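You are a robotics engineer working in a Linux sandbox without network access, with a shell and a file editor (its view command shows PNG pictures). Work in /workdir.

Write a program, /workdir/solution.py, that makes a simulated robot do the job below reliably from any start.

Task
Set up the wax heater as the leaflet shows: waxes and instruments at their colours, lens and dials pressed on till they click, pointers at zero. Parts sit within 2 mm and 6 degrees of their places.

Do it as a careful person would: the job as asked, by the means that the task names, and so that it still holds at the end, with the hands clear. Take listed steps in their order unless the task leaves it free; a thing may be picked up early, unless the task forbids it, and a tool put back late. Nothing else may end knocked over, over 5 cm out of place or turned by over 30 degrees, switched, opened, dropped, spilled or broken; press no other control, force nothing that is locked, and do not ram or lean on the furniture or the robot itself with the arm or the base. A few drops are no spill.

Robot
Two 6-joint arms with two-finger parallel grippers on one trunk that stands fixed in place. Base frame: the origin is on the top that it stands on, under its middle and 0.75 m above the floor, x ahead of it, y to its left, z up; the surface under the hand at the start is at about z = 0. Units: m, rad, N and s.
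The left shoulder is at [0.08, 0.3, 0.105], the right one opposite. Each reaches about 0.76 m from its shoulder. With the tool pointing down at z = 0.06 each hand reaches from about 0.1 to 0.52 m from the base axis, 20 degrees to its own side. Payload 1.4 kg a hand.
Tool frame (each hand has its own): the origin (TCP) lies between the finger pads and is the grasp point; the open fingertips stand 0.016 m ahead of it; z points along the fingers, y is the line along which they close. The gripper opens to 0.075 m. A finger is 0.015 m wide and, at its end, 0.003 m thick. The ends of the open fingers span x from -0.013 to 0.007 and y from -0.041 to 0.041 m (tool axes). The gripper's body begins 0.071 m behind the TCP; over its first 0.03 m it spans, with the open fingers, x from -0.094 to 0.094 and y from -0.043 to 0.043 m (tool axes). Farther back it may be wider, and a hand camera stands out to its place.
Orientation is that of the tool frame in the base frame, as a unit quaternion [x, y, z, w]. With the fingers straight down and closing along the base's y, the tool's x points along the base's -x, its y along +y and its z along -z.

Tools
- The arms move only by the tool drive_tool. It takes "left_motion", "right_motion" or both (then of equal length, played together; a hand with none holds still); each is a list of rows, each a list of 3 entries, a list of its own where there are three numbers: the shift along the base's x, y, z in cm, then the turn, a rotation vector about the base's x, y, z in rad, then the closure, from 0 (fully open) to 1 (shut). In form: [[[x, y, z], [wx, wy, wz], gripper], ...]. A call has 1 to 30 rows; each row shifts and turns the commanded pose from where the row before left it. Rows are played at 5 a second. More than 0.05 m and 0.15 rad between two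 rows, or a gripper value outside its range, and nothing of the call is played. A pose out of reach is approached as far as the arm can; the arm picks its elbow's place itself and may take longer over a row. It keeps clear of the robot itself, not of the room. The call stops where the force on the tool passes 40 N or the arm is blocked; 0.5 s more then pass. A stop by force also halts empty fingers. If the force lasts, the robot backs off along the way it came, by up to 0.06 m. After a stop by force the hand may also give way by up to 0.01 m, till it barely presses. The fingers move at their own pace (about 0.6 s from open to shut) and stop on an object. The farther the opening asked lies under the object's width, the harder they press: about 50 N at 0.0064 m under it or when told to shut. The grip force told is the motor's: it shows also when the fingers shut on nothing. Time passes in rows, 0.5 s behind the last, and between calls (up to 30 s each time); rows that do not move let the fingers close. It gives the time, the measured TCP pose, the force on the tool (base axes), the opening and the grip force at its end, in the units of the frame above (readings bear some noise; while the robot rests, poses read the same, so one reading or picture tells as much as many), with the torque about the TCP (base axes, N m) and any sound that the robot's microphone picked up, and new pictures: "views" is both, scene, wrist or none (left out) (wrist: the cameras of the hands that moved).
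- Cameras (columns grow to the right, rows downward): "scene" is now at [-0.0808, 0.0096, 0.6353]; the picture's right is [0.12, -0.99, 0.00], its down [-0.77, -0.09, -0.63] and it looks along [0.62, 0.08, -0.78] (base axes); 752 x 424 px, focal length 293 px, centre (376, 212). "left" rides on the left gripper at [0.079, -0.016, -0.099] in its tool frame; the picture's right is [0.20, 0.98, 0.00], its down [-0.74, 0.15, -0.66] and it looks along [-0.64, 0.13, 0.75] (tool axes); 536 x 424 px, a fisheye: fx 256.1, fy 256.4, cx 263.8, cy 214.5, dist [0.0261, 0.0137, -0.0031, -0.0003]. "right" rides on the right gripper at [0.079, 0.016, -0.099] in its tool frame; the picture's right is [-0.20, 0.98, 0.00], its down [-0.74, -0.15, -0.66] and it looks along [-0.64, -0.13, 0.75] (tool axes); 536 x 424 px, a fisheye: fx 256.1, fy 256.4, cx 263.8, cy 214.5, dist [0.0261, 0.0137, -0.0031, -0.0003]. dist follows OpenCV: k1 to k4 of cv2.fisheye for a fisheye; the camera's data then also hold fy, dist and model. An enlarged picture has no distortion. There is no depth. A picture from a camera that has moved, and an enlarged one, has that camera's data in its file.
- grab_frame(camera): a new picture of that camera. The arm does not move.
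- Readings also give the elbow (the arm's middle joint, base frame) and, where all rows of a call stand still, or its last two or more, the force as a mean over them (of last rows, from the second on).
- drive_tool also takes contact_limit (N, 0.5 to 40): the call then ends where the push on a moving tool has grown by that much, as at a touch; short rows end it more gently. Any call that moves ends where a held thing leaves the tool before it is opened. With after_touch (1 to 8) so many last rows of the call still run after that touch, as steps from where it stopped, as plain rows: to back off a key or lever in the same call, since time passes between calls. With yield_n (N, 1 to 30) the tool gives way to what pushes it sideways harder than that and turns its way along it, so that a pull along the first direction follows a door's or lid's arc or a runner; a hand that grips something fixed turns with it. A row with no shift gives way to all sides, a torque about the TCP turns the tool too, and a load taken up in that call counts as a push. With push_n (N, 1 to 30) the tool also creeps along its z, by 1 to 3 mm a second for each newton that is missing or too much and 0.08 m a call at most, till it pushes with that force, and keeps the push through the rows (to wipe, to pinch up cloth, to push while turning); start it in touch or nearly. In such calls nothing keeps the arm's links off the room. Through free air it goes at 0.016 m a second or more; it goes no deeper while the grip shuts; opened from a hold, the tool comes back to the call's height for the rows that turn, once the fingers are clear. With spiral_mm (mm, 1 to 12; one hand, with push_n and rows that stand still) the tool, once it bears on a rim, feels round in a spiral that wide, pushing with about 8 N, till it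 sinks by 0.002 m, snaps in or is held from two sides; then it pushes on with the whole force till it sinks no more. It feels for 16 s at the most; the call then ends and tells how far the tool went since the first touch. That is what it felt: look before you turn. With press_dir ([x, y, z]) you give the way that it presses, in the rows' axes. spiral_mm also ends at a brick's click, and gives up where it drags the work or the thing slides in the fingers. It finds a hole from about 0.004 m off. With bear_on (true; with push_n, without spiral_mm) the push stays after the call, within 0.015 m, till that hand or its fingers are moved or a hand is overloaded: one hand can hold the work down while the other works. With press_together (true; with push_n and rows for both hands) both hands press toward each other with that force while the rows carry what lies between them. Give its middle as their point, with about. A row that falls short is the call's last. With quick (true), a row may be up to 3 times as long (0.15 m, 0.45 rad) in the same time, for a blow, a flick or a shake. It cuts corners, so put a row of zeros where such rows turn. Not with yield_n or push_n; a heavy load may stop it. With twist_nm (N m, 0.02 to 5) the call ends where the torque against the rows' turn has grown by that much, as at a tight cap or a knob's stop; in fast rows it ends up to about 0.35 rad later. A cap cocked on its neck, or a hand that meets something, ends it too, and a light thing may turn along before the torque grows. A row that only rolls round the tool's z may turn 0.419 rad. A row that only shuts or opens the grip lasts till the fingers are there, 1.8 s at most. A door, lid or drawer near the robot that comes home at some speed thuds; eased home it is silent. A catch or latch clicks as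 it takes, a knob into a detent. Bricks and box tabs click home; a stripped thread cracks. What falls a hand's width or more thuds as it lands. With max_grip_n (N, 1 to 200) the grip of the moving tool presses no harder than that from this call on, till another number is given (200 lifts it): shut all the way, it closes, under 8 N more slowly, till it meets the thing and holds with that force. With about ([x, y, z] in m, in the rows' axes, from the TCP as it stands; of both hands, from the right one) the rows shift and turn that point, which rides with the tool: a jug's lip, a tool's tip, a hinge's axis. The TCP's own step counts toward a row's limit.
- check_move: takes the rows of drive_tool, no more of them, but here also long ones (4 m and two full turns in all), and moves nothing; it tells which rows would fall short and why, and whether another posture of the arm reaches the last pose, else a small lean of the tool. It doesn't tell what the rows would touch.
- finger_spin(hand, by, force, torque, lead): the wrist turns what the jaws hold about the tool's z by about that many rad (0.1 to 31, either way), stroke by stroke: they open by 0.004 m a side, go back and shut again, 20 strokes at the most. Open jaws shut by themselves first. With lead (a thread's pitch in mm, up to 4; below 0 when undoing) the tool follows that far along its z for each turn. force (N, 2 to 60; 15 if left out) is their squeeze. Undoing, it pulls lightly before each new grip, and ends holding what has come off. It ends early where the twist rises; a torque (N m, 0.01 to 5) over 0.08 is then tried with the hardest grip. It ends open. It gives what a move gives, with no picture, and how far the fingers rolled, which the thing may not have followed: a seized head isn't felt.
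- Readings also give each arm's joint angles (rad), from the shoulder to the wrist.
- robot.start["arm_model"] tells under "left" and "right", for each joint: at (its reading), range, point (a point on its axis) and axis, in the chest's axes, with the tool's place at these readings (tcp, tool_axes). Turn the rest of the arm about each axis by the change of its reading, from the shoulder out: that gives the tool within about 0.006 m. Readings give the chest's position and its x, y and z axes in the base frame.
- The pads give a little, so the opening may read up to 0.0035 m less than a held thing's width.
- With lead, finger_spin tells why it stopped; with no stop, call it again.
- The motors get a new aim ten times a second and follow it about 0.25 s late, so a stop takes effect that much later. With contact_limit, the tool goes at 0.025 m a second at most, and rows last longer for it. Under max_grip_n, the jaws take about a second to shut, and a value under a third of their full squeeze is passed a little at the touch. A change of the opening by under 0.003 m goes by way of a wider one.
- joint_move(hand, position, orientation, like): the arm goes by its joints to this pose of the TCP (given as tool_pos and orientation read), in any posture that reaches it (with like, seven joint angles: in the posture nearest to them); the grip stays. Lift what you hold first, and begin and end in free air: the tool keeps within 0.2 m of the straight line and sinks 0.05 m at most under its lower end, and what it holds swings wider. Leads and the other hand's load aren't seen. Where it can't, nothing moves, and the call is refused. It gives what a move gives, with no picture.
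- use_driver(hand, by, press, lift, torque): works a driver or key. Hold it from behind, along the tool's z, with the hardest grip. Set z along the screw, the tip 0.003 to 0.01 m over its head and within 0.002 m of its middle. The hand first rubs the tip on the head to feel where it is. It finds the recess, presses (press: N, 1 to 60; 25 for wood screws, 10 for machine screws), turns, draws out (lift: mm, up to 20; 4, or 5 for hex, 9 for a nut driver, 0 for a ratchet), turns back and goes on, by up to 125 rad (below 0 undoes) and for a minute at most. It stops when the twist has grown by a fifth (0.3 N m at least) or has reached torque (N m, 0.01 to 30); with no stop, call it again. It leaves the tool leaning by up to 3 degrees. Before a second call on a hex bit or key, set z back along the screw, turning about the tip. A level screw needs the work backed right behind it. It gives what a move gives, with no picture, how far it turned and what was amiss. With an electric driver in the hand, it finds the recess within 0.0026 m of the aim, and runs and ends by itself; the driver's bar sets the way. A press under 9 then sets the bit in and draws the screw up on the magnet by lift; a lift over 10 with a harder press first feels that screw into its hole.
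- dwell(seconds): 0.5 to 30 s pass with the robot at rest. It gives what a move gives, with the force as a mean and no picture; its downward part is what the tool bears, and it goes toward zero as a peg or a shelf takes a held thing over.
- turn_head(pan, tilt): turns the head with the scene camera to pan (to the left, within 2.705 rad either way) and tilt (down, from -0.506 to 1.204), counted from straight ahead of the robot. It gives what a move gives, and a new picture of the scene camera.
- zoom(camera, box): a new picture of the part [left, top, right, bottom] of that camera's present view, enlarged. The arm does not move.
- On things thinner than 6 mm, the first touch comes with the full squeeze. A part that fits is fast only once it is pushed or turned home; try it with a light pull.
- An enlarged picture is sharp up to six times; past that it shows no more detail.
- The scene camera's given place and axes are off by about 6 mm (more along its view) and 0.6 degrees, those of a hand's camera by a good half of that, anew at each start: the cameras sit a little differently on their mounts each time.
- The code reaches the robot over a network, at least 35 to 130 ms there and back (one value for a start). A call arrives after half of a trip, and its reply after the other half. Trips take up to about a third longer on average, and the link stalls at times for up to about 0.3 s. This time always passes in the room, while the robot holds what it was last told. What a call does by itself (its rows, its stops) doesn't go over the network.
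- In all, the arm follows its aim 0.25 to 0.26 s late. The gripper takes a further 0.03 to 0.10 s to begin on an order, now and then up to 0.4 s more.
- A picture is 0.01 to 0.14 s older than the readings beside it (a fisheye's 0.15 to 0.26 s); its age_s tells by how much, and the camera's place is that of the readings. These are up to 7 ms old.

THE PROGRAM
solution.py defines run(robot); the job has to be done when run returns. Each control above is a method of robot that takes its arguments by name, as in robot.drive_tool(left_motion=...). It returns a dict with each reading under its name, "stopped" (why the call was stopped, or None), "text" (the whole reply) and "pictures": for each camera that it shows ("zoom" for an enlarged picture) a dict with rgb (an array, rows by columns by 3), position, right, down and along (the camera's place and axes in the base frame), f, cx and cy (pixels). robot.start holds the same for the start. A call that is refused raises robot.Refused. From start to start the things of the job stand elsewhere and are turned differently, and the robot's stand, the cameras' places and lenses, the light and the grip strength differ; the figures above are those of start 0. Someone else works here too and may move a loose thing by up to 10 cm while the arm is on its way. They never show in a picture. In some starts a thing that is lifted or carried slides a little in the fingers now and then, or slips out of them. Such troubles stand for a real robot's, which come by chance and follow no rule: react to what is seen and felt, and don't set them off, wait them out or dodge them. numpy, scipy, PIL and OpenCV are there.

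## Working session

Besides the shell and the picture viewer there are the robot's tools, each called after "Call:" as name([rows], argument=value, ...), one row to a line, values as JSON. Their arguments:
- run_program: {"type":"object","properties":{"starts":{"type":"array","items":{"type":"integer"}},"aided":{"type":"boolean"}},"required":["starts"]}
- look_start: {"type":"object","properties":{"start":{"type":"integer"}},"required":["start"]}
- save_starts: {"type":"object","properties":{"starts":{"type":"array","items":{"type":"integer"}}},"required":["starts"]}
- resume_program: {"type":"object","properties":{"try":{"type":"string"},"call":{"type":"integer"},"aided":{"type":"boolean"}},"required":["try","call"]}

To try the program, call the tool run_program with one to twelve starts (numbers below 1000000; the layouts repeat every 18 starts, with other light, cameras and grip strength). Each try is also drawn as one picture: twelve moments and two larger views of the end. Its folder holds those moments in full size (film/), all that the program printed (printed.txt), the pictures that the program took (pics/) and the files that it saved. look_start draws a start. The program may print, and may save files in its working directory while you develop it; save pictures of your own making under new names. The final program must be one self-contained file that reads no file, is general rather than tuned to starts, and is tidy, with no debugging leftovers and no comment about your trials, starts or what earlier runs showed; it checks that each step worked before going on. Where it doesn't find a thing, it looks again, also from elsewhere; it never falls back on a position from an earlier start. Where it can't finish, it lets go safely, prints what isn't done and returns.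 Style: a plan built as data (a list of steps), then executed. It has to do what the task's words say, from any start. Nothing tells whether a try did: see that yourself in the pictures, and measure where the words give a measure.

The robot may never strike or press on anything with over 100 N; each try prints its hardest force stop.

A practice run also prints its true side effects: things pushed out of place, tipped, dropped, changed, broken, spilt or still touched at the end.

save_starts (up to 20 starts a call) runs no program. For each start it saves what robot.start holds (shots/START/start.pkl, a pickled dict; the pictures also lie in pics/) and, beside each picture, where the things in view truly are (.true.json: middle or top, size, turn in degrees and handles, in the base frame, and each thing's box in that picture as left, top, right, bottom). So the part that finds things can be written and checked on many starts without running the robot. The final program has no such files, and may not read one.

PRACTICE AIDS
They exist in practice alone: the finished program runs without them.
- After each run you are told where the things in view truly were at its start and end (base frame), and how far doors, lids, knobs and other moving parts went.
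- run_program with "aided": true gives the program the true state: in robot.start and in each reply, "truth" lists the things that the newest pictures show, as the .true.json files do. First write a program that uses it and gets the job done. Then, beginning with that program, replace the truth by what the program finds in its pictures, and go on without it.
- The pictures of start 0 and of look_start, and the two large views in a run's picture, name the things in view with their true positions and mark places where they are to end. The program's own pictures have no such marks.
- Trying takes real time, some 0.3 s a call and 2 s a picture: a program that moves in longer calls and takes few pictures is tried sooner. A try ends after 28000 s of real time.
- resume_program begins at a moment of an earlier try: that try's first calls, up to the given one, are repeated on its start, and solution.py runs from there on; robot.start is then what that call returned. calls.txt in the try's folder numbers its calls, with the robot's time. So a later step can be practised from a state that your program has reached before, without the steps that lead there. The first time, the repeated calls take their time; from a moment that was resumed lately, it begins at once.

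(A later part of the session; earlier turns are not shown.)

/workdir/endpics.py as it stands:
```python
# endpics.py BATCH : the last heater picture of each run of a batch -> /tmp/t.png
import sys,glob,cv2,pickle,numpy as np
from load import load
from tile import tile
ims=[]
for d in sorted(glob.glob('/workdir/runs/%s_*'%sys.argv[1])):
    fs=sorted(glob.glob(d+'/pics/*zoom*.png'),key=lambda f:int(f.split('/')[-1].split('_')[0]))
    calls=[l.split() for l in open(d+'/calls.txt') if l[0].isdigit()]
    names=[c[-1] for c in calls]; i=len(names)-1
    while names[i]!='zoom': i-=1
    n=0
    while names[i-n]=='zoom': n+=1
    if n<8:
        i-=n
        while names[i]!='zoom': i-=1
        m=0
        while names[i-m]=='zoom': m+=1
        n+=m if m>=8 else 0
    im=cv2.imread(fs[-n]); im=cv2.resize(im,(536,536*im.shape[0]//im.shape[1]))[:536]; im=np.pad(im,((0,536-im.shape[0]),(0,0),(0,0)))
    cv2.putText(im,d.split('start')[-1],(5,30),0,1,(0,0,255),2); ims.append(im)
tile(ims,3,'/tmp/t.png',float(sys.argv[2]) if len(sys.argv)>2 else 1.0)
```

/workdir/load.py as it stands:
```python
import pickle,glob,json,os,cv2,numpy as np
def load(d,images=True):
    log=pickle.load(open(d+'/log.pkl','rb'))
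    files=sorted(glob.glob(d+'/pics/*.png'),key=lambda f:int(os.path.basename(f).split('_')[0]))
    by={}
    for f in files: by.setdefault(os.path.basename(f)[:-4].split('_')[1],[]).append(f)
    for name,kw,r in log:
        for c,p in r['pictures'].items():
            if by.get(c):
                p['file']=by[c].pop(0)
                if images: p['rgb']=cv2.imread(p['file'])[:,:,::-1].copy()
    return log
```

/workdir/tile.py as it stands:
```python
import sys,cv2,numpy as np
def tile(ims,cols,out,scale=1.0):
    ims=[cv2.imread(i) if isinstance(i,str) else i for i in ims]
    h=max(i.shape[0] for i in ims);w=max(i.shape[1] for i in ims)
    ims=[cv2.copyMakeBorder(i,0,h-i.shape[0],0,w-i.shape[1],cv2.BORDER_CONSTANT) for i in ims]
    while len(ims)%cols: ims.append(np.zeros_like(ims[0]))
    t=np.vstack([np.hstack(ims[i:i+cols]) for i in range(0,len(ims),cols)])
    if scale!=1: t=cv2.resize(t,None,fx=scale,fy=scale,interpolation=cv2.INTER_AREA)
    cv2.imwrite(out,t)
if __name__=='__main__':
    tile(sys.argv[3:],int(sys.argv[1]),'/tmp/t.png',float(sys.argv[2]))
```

Call:
run_program(starts=[152,153,154,155,156,157,158,159,160])

```text
start 152: the program ran to its end; ended at 974 s after 590 calls; force stops 0; side effects: none; picture: runs/036_start152/film.png
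truly, at the start (base frame, m): wax heater middle [0.334, -0.219, 0.028], turned 5.0 degrees; steel wax pot middle [0.247, 0.215, 0.019], turned -1.0 degrees; red wax plug middle [0.54, 0.027, 0.013], turned -17.0 degrees; clear pot lid middle [0.111, -0.057, 0.012], turned 93.0 degrees; steel wax pot middle [0.22, -0.067, 0.024], turned 104.0 degrees; pink wax plug middle [0.362, 0.015, 0.021], turned 93.0 degrees; clear pot lid middle [0.296, -0.065, 0.02], turned -176.0 degrees; steel wax pot middle [0.578, 0.213, 0.019], turned -43.0 degrees; blue wax plug middle [0.451, -0.342, 0.013], turned 163.0 degrees; clear pot lid middle [0.176, 0.069, 0.012], turned 72.0 degrees; steel wax pot middle [0.283, 0.023, 0.027], turned 145.0 degrees; green wax plug middle [0.114, 0.044, 0.013], turned -96.0 degrees; clear pot lid middle [0.344, 0.116, 0.02], turned 137.0 degrees; instrument stand middle [0.392, -0.407, 0.023], turned 84.0 degrees; orange waxing instrument middle [0.455, -0.51, 0.062], turned -90.0 degrees; purple waxing instrument middle [0.455, -0.58, 0.062], turned -90.0 degrees
truly, at the end (base frame, m): wax heater middle [0.334, -0.219, 0.028], turned 5.0 degrees; steel wax pot middle [0.36, -0.215, 0.043], turned 80.0 degrees; red wax plug middle [0.256, -0.224, 0.041], turned 134.0 degrees; clear pot lid middle [0.309, -0.219, 0.068], turned 68.0 degrees; steel wax pot middle [0.257, -0.223, 0.043], turned 19.0 degrees; pink wax plug middle [0.308, -0.219, 0.041], turned 68.0 degrees; clear pot lid middle [0.256, -0.224, 0.068], turned 174.0 degrees; steel wax pot middle [0.412, -0.211, 0.043], turned -164.0 degrees; blue wax plug middle [0.361, -0.215, 0.041], turned -176.0 degrees; clear pot lid middle [0.412, -0.21, 0.068], turned 31.0 degrees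; steel wax pot middle [0.308, -0.219, 0.043], turned 104.0 degrees; green wax plug middle [0.412, -0.21, 0.041], turned -166.0 degrees; clear pot lid middle [0.361, -0.215, 0.068], turned 96.0 degrees; instrument stand middle [0.33, -0.167, 0.061], turned 4.0 degrees; orange waxing instrument middle [0.294, -0.17, 0.106], turned -26.0 degrees; purple waxing instrument middle [0.33, -0.167, 0.106], turned -56.0 degrees
Setback: no pot where it was seen
The wax heater is set up.

start 153: the program ran to its end; ended at 1194 s after 689 calls; force stops 0; side effects: none; picture: runs/036_start153/film.png
truly, at the start (base frame, m): wax heater middle [0.357, -0.131, 0.028], turned -90.0 degrees; steel wax pot middle [0.411, 0.279, 0.024], turned -14.0 degrees; red wax plug middle [0.524, 0.158, 0.013], turned 75.0 degrees; clear pot lid middle [0.27, 0.122, 0.02], turned -164.0 degrees; steel wax pot middle [0.232, 0.327, 0.019], turned 158.0 degrees; pink wax plug middle [0.24, -0.041, 0.013], turned 56.0 degrees; clear pot lid middle [0.218, -0.113, 0.012], turned 74.0 degrees; steel wax pot middle [0.434, 0.134, 0.027], turned 14.0 degrees; blue wax plug middle [0.474, -0.088, 0.013], turned -159.0 degrees; clear pot lid middle [0.123, 0.162, 0.012], turned 148.0 degrees; steel wax pot middle [0.22, 0.25, 0.024], turned 96.0 degrees; green wax plug middle [0.52, 0.253, 0.013], turned 93.0 degrees; clear pot lid middle [0.206, -0.193, 0.012], turned 161.0 degrees; instrument stand middle [0.424, -0.582, 0.021], turned -155.0 degrees; orange waxing instrument middle [0.458, -0.445, 0.062], turned -91.0 degrees; purple waxing instrument middle [0.456, -0.515, 0.062], turned -91.0 degrees
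truly, at the end (base frame, m): wax heater middle [0.357, -0.131, 0.028], turned -90.0 degrees; steel wax pot middle [0.359, -0.157, 0.043], turned -93.0 degrees; red wax plug middle [0.36, -0.051, 0.041], turned 45.0 degrees; clear pot lid middle [0.361, -0.052, 0.068], turned 165.0 degrees; steel wax pot middle [0.359, -0.209, 0.043], turned 93.0 degrees; clear pot lid middle [0.359, -0.21, 0.068], turned 14.0 degrees; steel wax pot middle [0.361, -0.053, 0.043], turned 119.0 degrees; blue wax plug middle [0.359, -0.157, 0.041], turned 155.0 degrees; clear pot lid middle [0.359, -0.158, 0.068], turned 87.0 degrees; steel wax pot middle [0.36, -0.104, 0.043], turned 79.0 degrees; green wax plug middle [0.359, -0.209, 0.041], turned -109.0 degrees; clear pot lid middle [0.36, -0.104, 0.068], turned -165.0 degrees; instrument stand middle [0.41, -0.131, 0.061], turned -90.0 degrees; orange waxing instrument middle [0.41, -0.094, 0.106], turned -31.0 degrees; purple waxing instrument middle [0.41, -0.131, 0.106], turned 28.0 degrees; teal waxing instrument middle [0.409, -0.167, 0.106], turned 13.0 degrees
Setback: stopped in row 7 (right hand): the held thing left the tool; the commanded pose is now the measured one
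Setback: the pot is not in the hand
Setback: the stand does not stay in place
The wax heater is set up.

start 154: the program ran to its end; ended at 1272 s after 718 calls; force stops 0; side effects: none; picture: runs/036_start154/film.png
truly, at the start (base frame, m): wax heater middle [0.371, 0.177, 0.028], turned -11.0 degrees; steel wax pot middle [0.092, 0.533, 0.019], turned -75.0 degrees; red wax plug middle [0.475, 0.402, 0.021], turned 2.0 degrees; clear pot lid middle [0.351, 0.645, 0.012], turned -178.0 degrees; steel wax pot middle [0.29, 0.56, 0.027], turned 154.0 degrees; steel wax pot middle [0.184, 0.195, 0.019], turned -122.0 degrees; blue wax plug middle [0.261, 0.285, 0.013], turned 1.0 degrees; clear pot lid middle [0.438, 0.527, 0.02], turned 22.0 degrees; steel wax pot middle [0.411, 0.343, 0.027], turned 122.0 degrees; green wax plug middle [0.254, 0.467, 0.021], turned 7.0 degrees; clear pot lid middle [0.189, 0.067, 0.012], turned -170.0 degrees; instrument stand middle [0.33, -0.284, 0.022], turned -133.0 degrees; orange waxing instrument middle [0.422, -0.15, 0.062], turned -91.0 degrees; purple waxing instrument middle [0.421, -0.22, 0.062], turned -91.0 degrees; teal waxing instrument middle [0.423, -0.08, 0.062], turned -91.0 degrees; heater dial middle [0.126, 0.099, 0.008], turned -8.0 degrees
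truly, at the end (base frame, m): wax heater middle [0.371, 0.177, 0.028], turned -11.0 degrees; steel wax pot middle [0.449, 0.164, 0.043], turned 48.0 degrees; red wax plug middle [0.295, 0.193, 0.041], turned -69.0 degrees; clear pot lid middle [0.398, 0.174, 0.068], turned -25.0 degrees; steel wax pot middle [0.398, 0.174, 0.043], turned -67.0 degrees; pink wax plug middle [0.346, 0.184, 0.041], turned -87.0 degrees; clear pot lid middle [0.449, 0.165, 0.068], turned 144.0 degrees; steel wax pot middle [0.295, 0.193, 0.043], turned -57.0 degrees; blue wax plug middle [0.397, 0.175, 0.041], turned 15.0 degrees; clear pot lid middle [0.347, 0.184, 0.068], turned -34.0 degrees; steel wax pot middle [0.346, 0.183, 0.043], turned 96.0 degrees; green wax plug middle [0.447, 0.165, 0.041], turned -48.0 degrees; clear pot lid middle [0.296, 0.193, 0.068], turned -136.0 degrees; instrument stand middle [0.38, 0.228, 0.061], turned -11.0 degrees; orange waxing instrument middle [0.345, 0.235, 0.106], turned -60.0 degrees; purple waxing instrument middle [0.38, 0.229, 0.106], turned -164.0 degrees
Setback: the hand is held up
The wax heater is set up.

start 155: the program ran to its end; ended at 954 s after 629 calls; force stops 0; side effects: none; picture: runs/036_start155/film.png
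truly, at the start (base frame, m): wax heater middle [0.365, -0.035, 0.028], turned -90.0 degrees; steel wax pot middle [0.16, 0.281, 0.019], turned -59.0 degrees; red wax plug middle [0.367, 0.178, 0.021], turned 101.0 degrees; clear pot lid middle [0.273, 0.428, 0.012], turned 52.0 degrees; steel wax pot middle [0.216, 0.207, 0.023], turned 79.0 degrees; pink wax plug middle [0.202, 0.288, 0.013], turned 85.0 degrees; clear pot lid middle [0.301, 0.289, 0.02], turned 162.0 degrees; steel wax pot middle [0.411, 0.247, 0.027], turned -84.0 degrees; blue wax plug middle [0.63, 0.198, 0.013], turned -21.0 degrees; clear pot lid middle [0.372, 0.361, 0.02], turned 126.0 degrees; steel wax pot middle [0.444, 0.347, 0.027], turned -41.0 degrees; green wax plug middle [0.492, 0.066, 0.013], turned -118.0 degrees; clear pot lid middle [0.229, 0.103, 0.015], turned 124.0 degrees; instrument stand middle [0.182, -0.08, 0.015], turned 48.0 degrees; orange waxing instrument middle [0.455, -0.31, 0.062], turned -90.0 degrees; teal waxing instrument middle [0.455, -0.24, 0.062], turned -90.0 degrees
truly, at the end (base frame, m): wax heater middle [0.365, -0.035, 0.028], turned -90.0 degrees; steel wax pot middle [0.368, -0.06, 0.043], turned 106.0 degrees; red wax plug middle [0.368, 0.043, 0.041], turned 72.0 degrees; clear pot lid middle [0.368, -0.06, 0.068], turned -38.0 degrees; steel wax pot middle [0.367, -0.009, 0.043], turned 138.0 degrees; pink wax plug middle [0.366, -0.009, 0.041], turned 50.0 degrees; clear pot lid middle [0.366, 0.044, 0.068], turned 117.0 degrees; steel wax pot middle [0.367, 0.043, 0.043], turned 36.0 degrees; blue wax plug middle [0.368, -0.062, 0.041], turned -66.0 degrees; clear pot lid middle [0.367, -0.009, 0.068], turned 81.0 degrees; steel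 wax pot middle [0.368, -0.113, 0.043], turned -109.0 degrees; green wax plug middle [0.367, -0.113, 0.041], turned -104.0 degrees; clear pot lid middle [0.368, -0.114, 0.068], turned 3.0 degrees; instrument stand middle [0.417, -0.035, 0.061], turned -90.0 degrees; orange waxing instrument middle [0.417, 0.001, 0.106], turned -30.0 degrees; purple waxing instrument middle [0.418, -0.035, 0.106], turned 30.0 degrees
The wax heater is set up.

start 156: the program ran to its end; ended at 955 s after 608 calls; force stops 0; side effects: none; picture: runs/036_start156/film.png
truly, at the start (base frame, m): wax heater middle [0.345, -0.129, 0.028], turned -86.0 degrees; steel wax pot middle [0.162, 0.207, 0.019], turned -19.0 degrees; red wax plug middle [0.354, 0.24, 0.021], turned -21.0 degrees; clear pot lid middle [0.349, 0.359, 0.012], turned 86.0 degrees; steel wax pot middle [0.275, 0.113, 0.027], turned 36.0 degrees; pink wax plug middle [0.578, 0.139, 0.013], turned 100.0 degrees; clear pot lid middle [0.19, -0.006, 0.012], turned 2.0 degrees; steel wax pot middle [0.152, 0.273, 0.019], turned -155.0 degrees; blue wax plug middle [0.232, -0.207, 0.013], turned -17.0 degrees; clear pot lid middle [0.279, 0.179, 0.02], turned -172.0 degrees; steel wax pot middle [0.475, -0.047, 0.019], turned 159.0 degrees; green wax plug middle [0.548, 0.203, 0.013], turned -19.0 degrees; clear pot lid middle [0.453, 0.344, 0.012], turned 155.0 degrees; instrument stand middle [0.347, -0.345, 0.023], turned -103.0 degrees; orange waxing instrument middle [0.453, -0.396, 0.062], turned -86.0 degrees; purple waxing instrument middle [0.458, -0.466, 0.062], turned -86.0 degrees
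truly, at the end (base frame, m): wax heater middle [0.345, -0.129, 0.028], turned -86.0 degrees; steel wax pot middle [0.349, -0.155, 0.043], turned -59.0 degrees; red wax plug middle [0.341, -0.052, 0.041], turned -51.0 degrees; clear pot lid middle [0.354, -0.206, 0.068], turned 150.0 degrees; steel wax pot middle [0.345, -0.104, 0.043], turned 24.0 degrees; pink wax plug middle [0.345, -0.103, 0.041], turned 58.0 degrees; clear pot lid middle [0.35, -0.154, 0.068], turned -10.0 degrees; steel wax pot middle [0.353, -0.206, 0.043], turned -92.0 degrees; blue wax plug middle [0.35, -0.154, 0.041], turned -72.0 degrees; clear pot lid middle [0.342, -0.051, 0.068], turned 28.0 degrees; steel wax pot middle [0.342, -0.051, 0.043], turned 178.0 degrees; clear pot lid middle [0.345, -0.104, 0.068], turned 84.0 degrees; instrument stand middle [0.397, -0.125, 0.061], turned -86.0 degrees; orange waxing instrument middle [0.394, -0.089, 0.106], turned -36.0 degrees; purple waxing instrument middle [0.397, -0.124, 0.106], turned -51.0 degrees; teal waxing instrument middle [0.399, -0.16, 0.106], turned -58.0 degrees
The wax heater is set up.

start 157: the program ran to its end; ended at 1027 s after 638 calls; force stops 0; side effects: none; picture: runs/036_start157/film.png
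truly, at the start (base frame, m): wax heater middle [0.388, -0.031, 0.028], turned -98.0 degrees; steel wax pot middle [0.499, 0.334, 0.024], turned 41.0 degrees; red wax plug middle [0.396, 0.287, 0.021], turned 3.0 degrees; clear pot lid middle [0.464, 0.453, 0.012], turned 111.0 degrees; steel wax pot middle [0.248, 0.179, 0.027], turned -73.0 degrees; pink wax plug middle [0.203, 0.267, 0.014], turned 90.0 degrees; clear pot lid middle [0.637, 0.219, 0.012], turned 80.0 degrees; steel wax pot middle [0.34, 0.325, 0.027], turned 30.0 degrees; blue wax plug middle [0.258, 0.05, 0.013], turned -41.0 degrees; clear pot lid middle [0.44, 0.209, 0.02], turned -77.0 degrees; steel wax pot middle [0.299, 0.255, 0.027], turned 154.0 degrees; green wax plug middle [0.249, 0.323, 0.021], turned 121.0 degrees; clear pot lid middle [0.256, 0.102, 0.016], turned -170.0 degrees; instrument stand middle [0.22, -0.107, 0.015], turned -30.0 degrees; orange waxing instrument middle [0.447, -0.345, 0.062], turned -92.0 degrees; purple waxing instrument middle [0.445, -0.415, 0.062], turned -92.0 degrees
truly, at the end (base frame, m): wax heater middle [0.388, -0.031, 0.028], turned -98.0 degrees; steel wax pot middle [0.38, -0.108, 0.043], turned 21.0 degrees; red wax plug middle [0.402, 0.046, 0.041], turned 26.0 degrees; clear pot lid middle [0.386, -0.057, 0.068], turned -1.0 degrees; steel wax pot middle [0.402, 0.047, 0.043], turned -96.0 degrees; pink wax plug middle [0.394, -0.006, 0.041], turned 36.0 degrees; clear pot lid middle [0.379, -0.108, 0.068], turned -19.0 degrees; steel wax pot middle [0.387, -0.057, 0.043], turned -159.0 degrees; blue wax plug middle [0.385, -0.057, 0.041], turned -80.0 degrees; clear pot lid middle [0.393, -0.005, 0.068], turned -116.0 degrees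; steel wax pot middle [0.394, -0.005, 0.043], turned 116.0 degrees; green wax plug middle [0.38, -0.108, 0.041], turned 173.0 degrees; clear pot lid middle [0.402, 0.047, 0.068], turned -126.0 degrees; instrument stand middle [0.44, -0.039, 0.061], turned -98.0 degrees; orange waxing instrument middle [0.445, -0.003, 0.106], turned -25.0 degrees; purple waxing instrument middle [0.44, -0.039, 0.106], turned 34.0 degrees
The wax heater is set up.

start 158: the program ran to its end; ended at 1144 s after 662 calls; force stops 0; side effects: none; picture: runs/036_start158/film.png
truly, at the start (base frame, m): wax heater middle [0.385, -0.232, 0.028], turned -83.0 degrees; steel wax pot middle [0.272, 0.02, 0.027], turned 116.0 degrees; red wax plug middle [0.474, 0.067, 0.021], turned -150.0 degrees; clear pot lid middle [0.161, -0.066, 0.012], turned -166.0 degrees; steel wax pot middle [0.09, 0.127, 0.019], turned 174.0 degrees; pink wax plug middle [0.409, 0.227, 0.013], turned -74.0 degrees; clear pot lid middle [0.183, 0.003, 0.012], turned -147.0 degrees; steel wax pot middle [0.47, -0.051, 0.027], turned 78.0 degrees; blue wax plug middle [0.223, -0.244, 0.013], turned 95.0 degrees; clear pot lid middle [0.172, 0.181, 0.012], turned 166.0 degrees; steel wax pot middle [0.128, -0.142, 0.019], turned -80.0 degrees; green wax plug middle [0.308, 0.084, 0.021], turned -90.0 degrees; clear pot lid middle [0.551, 0.095, 0.012], turned -57.0 degrees; instrument stand middle [0.446, -0.649, 0.022], turned -39.0 degrees; orange waxing instrument middle [0.459, -0.516, 0.062], turned -90.0 degrees; purple waxing instrument middle [0.459, -0.586, 0.062], turned -90.0 degrees
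truly, at the end (base frame, m): wax heater middle [0.385, -0.232, 0.028], turned -83.0 degrees; steel wax pot middle [0.385, -0.206, 0.043], turned -146.0 degrees; red wax plug middle [0.379, -0.155, 0.041], turned -40.0 degrees; clear pot lid middle [0.384, -0.206, 0.068], turned -173.0 degrees; steel wax pot middle [0.396, -0.309, 0.043], turned 90.0 degrees; pink wax plug middle [0.384, -0.206, 0.041], turned 37.0 degrees; clear pot lid middle [0.39, -0.258, 0.068], turned 159.0 degrees; steel wax pot middle [0.378, -0.155, 0.043], turned 69.0 degrees; blue wax plug middle [0.39, -0.259, 0.041], turned 41.0 degrees; clear pot lid middle [0.379, -0.155, 0.068], turned 112.0 degrees; steel wax pot middle [0.391, -0.258, 0.043], turned 137.0 degrees; green wax plug middle [0.397, -0.311, 0.041], turned -143.0 degrees; clear pot lid middle [0.396, -0.31, 0.068], turned -172.0 degrees; instrument stand middle [0.436, -0.226, 0.061], turned -83.0 degrees; orange waxing instrument middle [0.432, -0.191, 0.106], turned -39.0 degrees; purple waxing instrument middle [0.437, -0.226, 0.106], turned -38.0 degrees
The wax heater is set up.

start 159: the program ran to its end; ended at 2492 s after 1419 calls; force stops 0; side effects: none; picture: runs/036_start159/film.png
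truly, at the start (base frame, m): wax heater middle [0.399, 0.067, 0.028], turned -83.0 degrees; steel wax pot middle [0.506, 0.376, 0.023], turned -59.0 degrees; red wax plug middle [0.334, 0.5, 0.013], turned -2.0 degrees; clear pot lid middle [0.279, 0.553, 0.012], turned -70.0 degrees; steel wax pot middle [0.268, 0.421, 0.027], turned -37.0 degrees; pink wax plug middle [0.455, 0.277, 0.021], turned 42.0 degrees; clear pot lid middle [0.43, 0.46, 0.02], turned 25.0 degrees; steel wax pot middle [0.144, 0.222, 0.019], turned -79.0 degrees; blue wax plug middle [0.448, 0.226, 0.021], turned 47.0 degrees; clear pot lid middle [0.185, 0.295, 0.012], turned 90.0 degrees; steel wax pot middle [0.199, 0.391, 0.019], turned -127.0 degrees; green wax plug middle [0.326, 0.405, 0.021], turned 145.0 degrees; clear pot lid middle [0.242, 0.005, 0.012], turned -92.0 degrees; instrument stand middle [0.216, -0.3, 0.021], turned -36.0 degrees; orange waxing instrument middle [0.455, -0.21, 0.062], turned -90.0 degrees; purple waxing instrument middle [0.455, -0.28, 0.062], turned -90.0 degrees
truly, at the end (base frame, m): wax heater middle [0.399, 0.067, 0.028], turned -83.0 degrees; steel wax pot middle [0.411, -0.01, 0.043], turned 165.0 degrees; red wax plug middle [0.392, 0.145, 0.041], turned 86.0 degrees; clear pot lid middle [0.4, 0.094, 0.068], turned -153.0 degrees; steel wax pot middle [0.399, 0.093, 0.043], turned -91.0 degrees; pink wax plug middle [0.399, 0.094, 0.041], turned 147.0 degrees; clear pot lid middle [0.393, 0.146, 0.068], turned 107.0 degrees; steel wax pot middle [0.393, 0.145, 0.043], turned -101.0 degrees; blue wax plug middle [0.405, 0.042, 0.041], turned 55.0 degrees; clear pot lid middle [0.41, -0.01, 0.068], turned 8.0 degrees; steel wax pot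 middle [0.405, 0.042, 0.043], turned 46.0 degrees; green wax plug middle [0.41, -0.009, 0.041], turned 136.0 degrees; clear pot lid middle [0.405, 0.042, 0.068], turned -55.0 degrees; instrument stand middle [0.451, 0.074, 0.061], turned -83.0 degrees; orange waxing instrument middle [0.447, 0.11, 0.106], turned -26.0 degrees; purple waxing instrument middle [0.451, 0.074, 0.106], turned -55.0 degrees
Setback: the heater is not where it was
Setback: the heater is not where it was
Setback: no instrument where it was seen
Setback: no instrument where it was seen
Stopped: gave up on the teal instrument in its ring
Not done: teal instrument in its ring

start 160: the program ran to its end; ended at 1069 s after 655 calls; force stops 0; side effects: none; picture: runs/036_start160/film.png
truly, at the start (base frame, m): wax heater middle [0.378, -0.03, 0.028], turned -88.0 degrees; steel wax pot middle [0.452, 0.446, 0.019], turned 27.0 degrees; red wax plug middle [0.095, 0.169, 0.013], turned -143.0 degrees; clear pot lid middle [0.161, 0.057, 0.012], turned -117.0 degrees; steel wax pot middle [0.483, 0.233, 0.027], turned 65.0 degrees; pink wax plug middle [0.383, 0.448, 0.013], turned 123.0 degrees; clear pot lid middle [0.287, 0.344, 0.02], turned 67.0 degrees; steel wax pot middle [0.345, 0.202, 0.027], turned -116.0 degrees; blue wax plug middle [0.407, 0.295, 0.021], turned -44.0 degrees; clear pot lid middle [0.311, 0.138, 0.02], turned 75.0 degrees; steel wax pot middle [0.5, 0.323, 0.024], turned 125.0 degrees; green wax plug middle [0.323, 0.409, 0.013], turned 71.0 degrees; clear pot lid middle [0.246, -0.048, 0.012], turned 31.0 degrees; instrument stand middle [0.324, -0.223, 0.023], turned -154.0 degrees; orange waxing instrument middle [0.444, -0.319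, 0.062], turned -84.0 degrees; purple waxing instrument middle [0.452, -0.388, 0.062], turned -84.0 degrees
truly, at the end (base frame, m): wax heater middle [0.378, -0.03, 0.028], turned -88.0 degrees; steel wax pot middle [0.381, -0.057, 0.043], turned -46.0 degrees; clear pot lid middle [0.381, -0.056, 0.068], turned 65.0 degrees; steel wax pot middle [0.379, -0.005, 0.043], turned 22.0 degrees; pink wax plug middle [0.38, -0.006, 0.041], turned 35.0 degrees; clear pot lid middle [0.383, -0.108, 0.068], turned -8.0 degrees; steel wax pot middle [0.378, 0.049, 0.043], turned -142.0 degrees; blue wax plug middle [0.382, -0.057, 0.041], turned -17.0 degrees; clear pot lid middle [0.378, 0.05, 0.068], turned -73.0 degrees; steel wax pot middle [0.382, -0.108, 0.043], turned 147.0 degrees; green wax plug middle [0.383, -0.109, 0.041], turned -77.0 degrees; clear pot lid middle [0.379, -0.005, 0.068], turned 34.0 degrees; instrument stand middle [0.431, -0.029, 0.061], turned -88.0 degrees; orange waxing instrument middle [0.429, 0.008, 0.106], turned -21.0 degrees; purple waxing instrument middle [0.431, -0.029, 0.106], turned -21.0 degrees; teal waxing instrument middle [0.432, -0.064, 0.106], turned -74.0 degrees
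Setback: the lid is not in the hand
Setback: no lid where it was seen
The wax heater is set up.
```

```bash
cd /workdir && cmp solution.py final_v12.py && python3 endpics.py 036 0.9; cat runs/036_start159/printed.txt; ls runs/036_start159 runs/036_start159/film
```

```text
Setback: the heater is not where it was
Setback: the heater is not where it was
Setback: no instrument where it was seen
Setback: no instrument where it was seen
Stopped: gave up on the teal instrument in its ring
Not done: teal instrument in its ring
runs/036_start159:
calls.txt
film
film.png
pics
printed.txt
solution.py

runs/036_start159/film:
00_0s.png
01_96s.png
02_158s.png
03_330s.png
04_639s.png
05_838s.png
06_1092s.png
07_1282s.png
08_1623s.png
09_2087s.png
10_2253s.png
11_2492s.png
```

View /tmp/t.png

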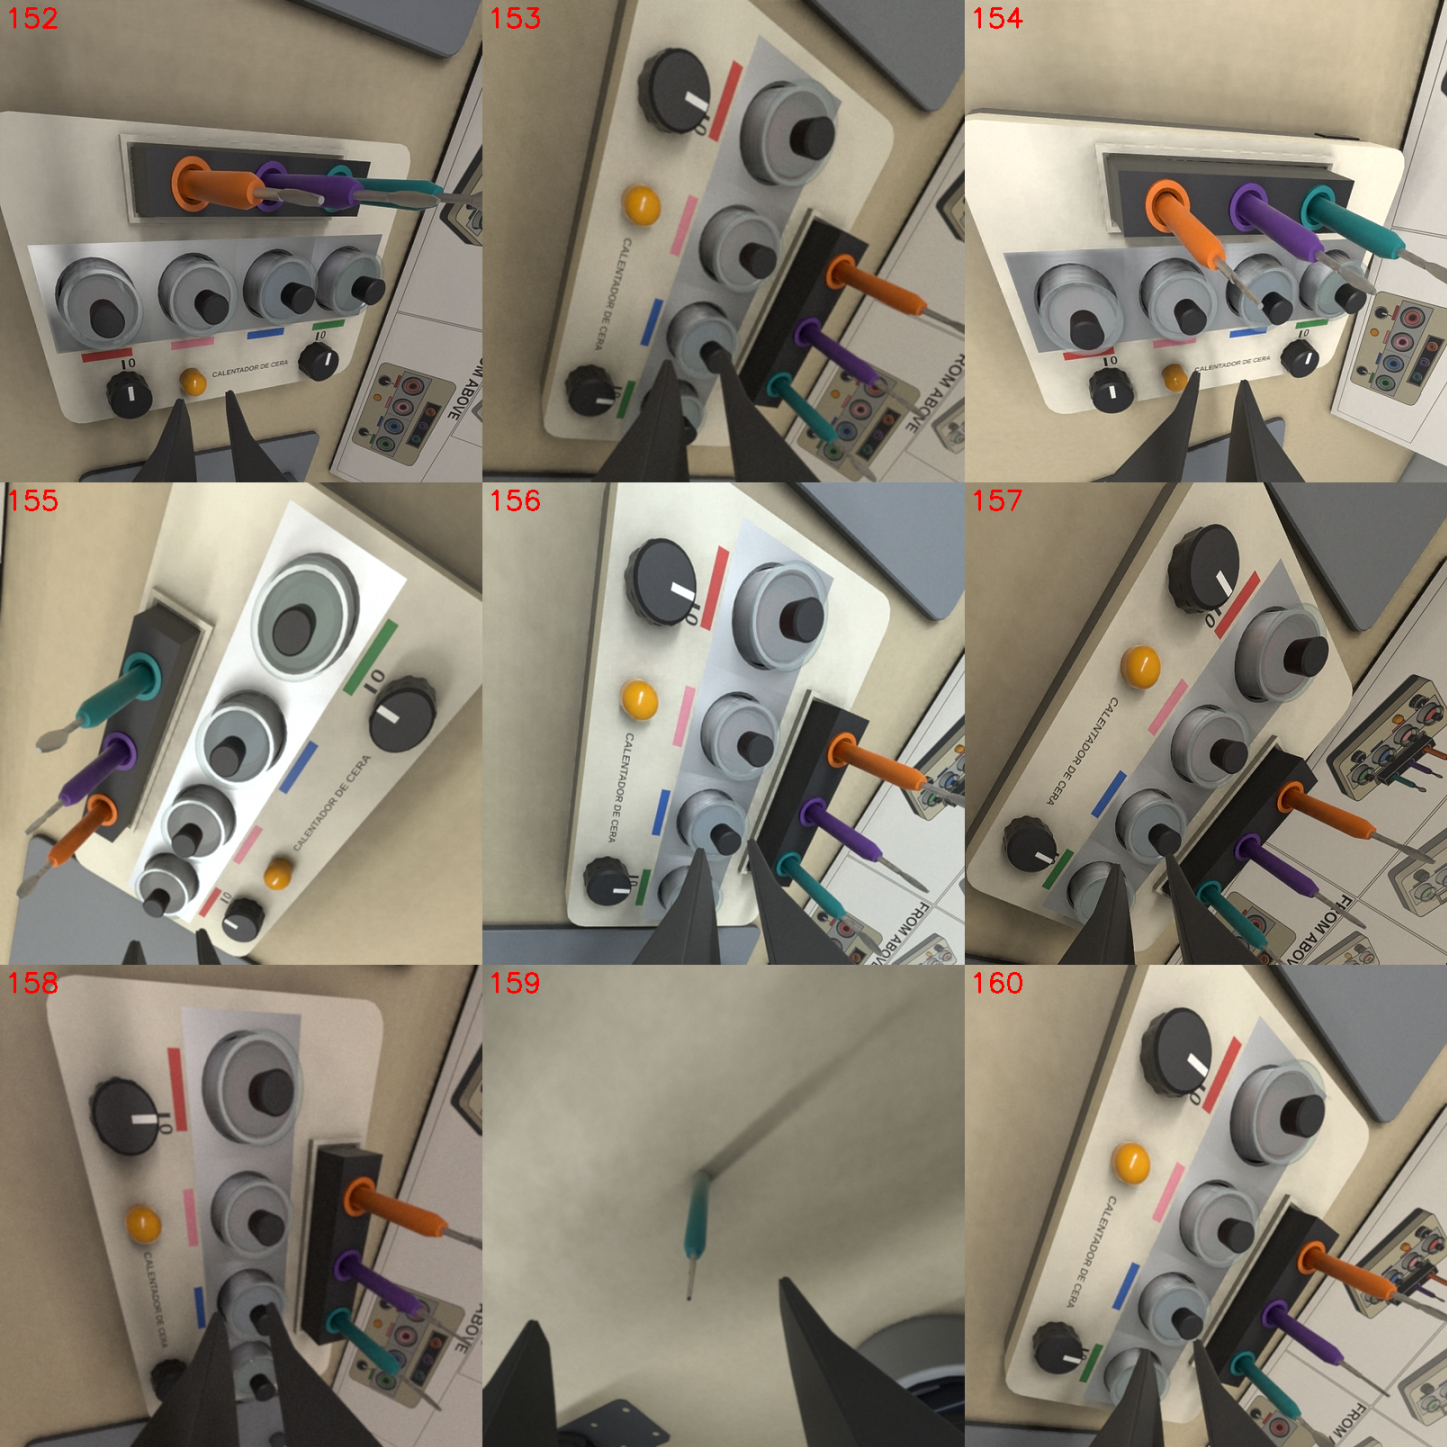

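View /workdir/runs/036_start159/film.png

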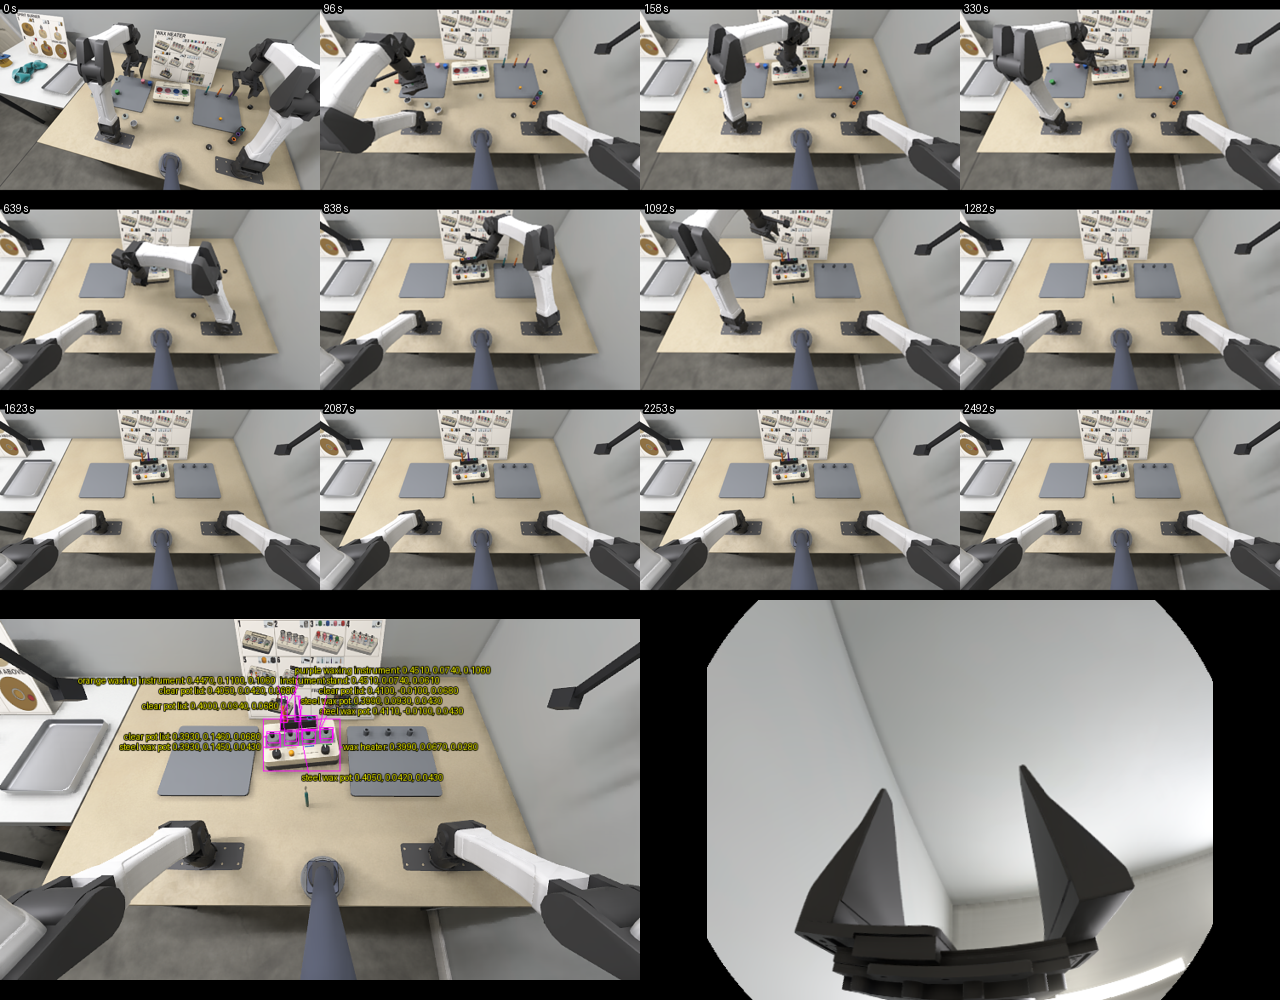

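```bash
cd /workdir && head -3 runs/036_start159/calls.txt; awk '$1+0>=520 && $1+0<=760' runs/036_start159/calls.txt | awk '{printf "%s:%s:%s  ", $1,$2,$NF} END{print ""}'; cat replay.py; wc -l src/*.py; cat strip.py | head -60
```

```text
1 3.4 s drive_tool
2 4.9 s drive_tool
3 5.0 s zoom
520:854.6:zoom  521:854.9:zoom  522:861.5:drive_tool  523:862.4:drive_tool  524:862.5:zoom  525:863.6:drive_tool  526:866.5:drive_tool  527:868.7:drive_tool  528:870.9:drive_tool  529:873.0:drive_tool  530:875.8:drive_tool  531:878.0:drive_tool  532:882.7:drive_tool  533:882.7:zoom  534:883.1:zoom  535:885.9:drive_tool  536:888.1:drive_tool  537:888.2:zoom  538:890.5:drive_tool  539:892.7:drive_tool  540:894.8:drive_tool  541:897.0:drive_tool  542:898.0:drive_tool  543:899.2:drive_tool  544:900.0:drive_tool  545:900.9:drive_tool  546:903.5:drive_tool  547:903.5:zoom  548:903.8:zoom  549:909.2:drive_tool  550:910.1:drive_tool  551:910.2:zoom  552:911.1:drive_tool  553:914.1:drive_tool  554:916.3:drive_tool  555:919.2:drive_tool  556:921.4:drive_tool  557:924.8:drive_tool  558:924.9:zoom  559:925.2:zoom  560:927.8:drive_tool  561:927.9:zoom  562:930.3:drive_tool  563:932.5:drive_tool  564:934.6:drive_tool  565:936.8:drive_tool  566:937.9:drive_tool  567:939.0:drive_tool  568:939.8:drive_tool  569:940.7:drive_tool  570:943.3:drive_tool  571:943.4:zoom  572:943.6:zoom  573:948.8:drive_tool  574:949.7:drive_tool  575:949.8:zoom  576:950.7:drive_tool  577:954.0:drive_tool  578:956.1:drive_tool  579:958.9:drive_tool  580:961.1:drive_tool  581:963.7:drive_tool  582:963.7:zoom  583:964.1:zoom  584:964.5:check_move  585:967.6:drive_tool  586:967.7:zoom  587:969.4:drive_tool  588:970.1:drive_tool  589:970.9:drive_tool  590:973.9:drive_tool  591:977.8:drive_tool  592:978.9:turn_head  593:979.0:zoom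  594:979.0:zoom  595:979.1:zoom  596:979.1:zoom  597:979.2:zoom  598:979.2:zoom  599:983.0:check_move  600:989.5:drive_tool  601:990.3:drive_tool  602:990.3:zoom  603:996.6:drive_tool  604:996.6:check_move  605:1000.8:drive_tool  606:1000.8:zoom  607:1001.0:check_move  608:1005.2:drive_tool  609:1005.3:check_move  610:1009.5:drive_tool  611:1009.5:zoom  612:1009.7:check_move  613:1012.5:drive_tool  614:1012.5:zoom  615:1014.4:check_move  616:1018.6:drive_tool  617:1024.2:drive_tool  618:1025.1:drive_tool  619:1025.2:zoom  620:1031.5:drive_tool  621:1031.6:zoom  622:1036.4:drive_tool  623:1037.4:turn_head  624:1037.5:zoom  625:1037.5:zoom  626:1037.6:zoom  627:1037.7:zoom  628:1037.7:zoom  629:1037.8:zoom  630:1044.9:drive_tool  631:1044.9:zoom  632:1045.3:zoom  633:1045.4:zoom  634:1045.6:zoom  635:1045.8:zoom  636:1045.9:zoom  637:1046.0:zoom  638:1046.2:zoom  639:1046.4:zoom  640:1046.5:zoom  641:1046.6:zoom  642:1046.8:zoom  643:1048.5:drive_tool  644:1048.5:zoom  645:1048.8:zoom  646:1055.5:drive_tool  647:1055.5:zoom  648:1060.5:drive_tool  649:1060.5:check_move  650:1064.7:drive_tool  651:1064.7:zoom  652:1064.9:check_move  653:1069.1:drive_tool  654:1069.2:check_move  655:1073.3:drive_tool  656:1073.4:zoom  657:1073.6:check_move  658:1078.2:drive_tool  659:1078.2:zoom  660:1080.3:drive_tool  661:1080.3:zoom  662:1080.5:check_move  663:1083.5:drive_tool  664:1083.6:zoom  665:1083.8:check_move  666:1090.3:drive_tool  667:1092.3:drive_tool  668:1092.3:zoom  669:1092.6:check_move  670:1096.7:drive_tool  671:1096.8:zoom  672:1097.0:check_move  673:1101.1:drive_tool  674:1105.3:drive_tool  675:1105.3:zoom  676:1111.7:drive_tool  677:1111.7:zoom  678:1116.8:drive_tool  679:1121.2:drive_tool  680:1121.2:zoom  681:1121.5:check_move  682:1125.6:drive_tool  683:1125.7:zoom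  684:1134.2:check_move  685:1138.4:drive_tool  686:1143.6:drive_tool  687:1144.5:drive_tool  688:1144.6:zoom  689:1148.4:drive_tool  690:1148.5:zoom  691:1152.9:drive_tool  692:1154.0:turn_head  693:1154.0:zoom  694:1154.1:zoom  695:1154.2:zoom  696:1154.2:zoom  697:1154.3:zoom  698:1154.3:zoom  699:1161.5:drive_tool  700:1161.5:zoom  701:1161.9:zoom  702:1162.0:zoom  703:1162.2:zoom  704:1162.3:zoom  705:1162.5:zoom  706:1162.6:zoom  707:1162.8:zoom  708:1163.1:zoom  709:1163.2:zoom  710:1163.3:zoom  711:1163.4:zoom  712:1165.3:drive_tool  713:1165.3:zoom  714:1165.7:zoom  715:1172.3:drive_tool  716:1172.4:zoom  717:1176.9:drive_tool  718:1177.0:check_move  719:1181.2:drive_tool  720:1181.2:zoom  721:1181.4:check_move  722:1185.5:drive_tool  723:1185.6:check_move  724:1189.8:drive_tool  725:1189.8:zoom  726:1190.0:check_move  727:1194.4:drive_tool  728:1194.4:zoom  729:1199.3:drive_tool  730:1204.1:drive_tool  731:1204.2:zoom  732:1207.3:drive_tool  733:1207.3:zoom  734:1211.7:drive_tool  735:1216.0:drive_tool  736:1216.1:zoom  737:1216.2:check_move  738:1222.8:drive_tool  739:1224.6:drive_tool  740:1224.6:zoom  741:1224.9:check_move  742:1231.5:drive_tool  743:1233.8:drive_tool  744:1233.9:zoom  745:1238.4:drive_tool  746:1238.5:check_move  747:1243.8:drive_tool  748:1243.9:zoom  749:1244.1:check_move  750:1247.5:drive_tool  751:1247.5:zoom  752:1247.7:check_move  753:1252.2:drive_tool  754:1252.3:zoom  755:1255.6:drive_tool  756:1255.6:zoom  757:1260.5:drive_tool  758:1264.7:drive_tool  759:1264.7:zoom  760:1269.9:drive_tool  
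# replay.py RUN [last]: replays the run's own program on its log; dumps the arguments of find_loose / locate
import sys,os,pickle,types,copy,cv2,numpy as np
from load import load
run=sys.argv[1]; last=int(sys.argv[2]) if len(sys.argv)>2 else 10**6
d='/workdir/runs/'+run; out='/workdir/dump/'+run; os.makedirs(out,exist_ok=True); os.chdir(out)
log=load(d,False)
def full(r):
    r=dict(r); r['pictures']={c:dict(p,rgb=cv2.imread(p['file'])[:,:,::-1].copy()) for c,p in r['pictures'].items()}; return r
class Robot:
    class Refused(Exception): pass
    n=0; start=full(log[0][2])
    def __getattr__(s,name):
        def call(**kw):
            Robot.n+=1
            if Robot.n>min(last,len(log)-1): sys.exit()
            a,k,r=log[Robot.n]
            if a!=name: print('diverged',Robot.n,a,name); sys.exit()
            return full(r)
        return call
m=types.ModuleType('sol'); sys.modules['sol']=m
exec(compile(open(d+'/solution.py').read(),'sol','exec'),m.__dict__)
class P(pickle.Pickler):
    def persistent_id(s,o):
        if isinstance(o,m.Kind): return ('kind',list(m.STOCK).index(o))
        if isinstance(o,(m.Move,m.Arm)): return ('none',0)
def dump(tag,view,*a):
    v=copy.copy(view); v.blurs={}; v.rgb=cv2.imencode('.png',v.rgb)[1] if v.rgb.shape[1]>1000 else list(log[Robot.n][2]['pictures'].values())[0]['file']
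    P(open('%04d_%s.pkl'%(Robot.n,tag),'wb')).dump((v,*a))
fl=m.find_loose
def find_loose(view,room,*a):
    r=copy.copy(room); r.loose=list(room.loose); dump('loose',view,room,*a); return fl(view,room,*a)
m.find_loose=find_loose
sm=m.Watcher.see_mats; seen=set()
def see_mats(s,view,point,screens):
    if Robot.n not in seen: seen.add(Robot.n); dump('locate',view,s.room,sys._getframe(1).f_locals['part'])
    return sm(s,view,point,screens)
m.Watcher.see_mats=see_mats
m.run(Robot())
   208 src/arm.py
    91 src/cam.py
    41 src/dev.py
    31 src/e1.py
    28 src/e10.py
    24 src/e11.py
    57 src/e2.py
    79 src/e3.py
    45 src/e4.py
    23 src/e5.py
    20 src/e6.py
    27 src/e7.py
    56 src/e8.py
    14 src/e9.py
    34 src/eh.py
    27 src/faults.py
    25 src/faults2.py
    14 src/faults3.py
   158 src/fit.py
    51 src/heater.py
   361 src/job.py
   154 src/kin.py
   132 src/motion.py
    92 src/parts.py
   308 src/plan.py
    12 src/resumed.py
   148 src/shapes.py
   316 src/sight.py
   120 src/space.py
   335 src/survey.py
    64 src/turned.py
  3095 total
# builds the final solution.py: no development logging
import re,ast
mods='kin cam fit turned shapes parts survey space arm plan motion sight job'.split()
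s=''.join(open(f'/workdir/src/{m}.py').read() for m in mods)
s=''.join(l for l in s.splitlines(True) if not re.match(r'\s*(say|keep)\(',l))
ast.parse(s); assert not re.search(r'\bsay\(|[^_.]\bkeep\(',s)
open('/workdir/solution.py','w').write(s); print(len(s.splitlines()),'lines')
```

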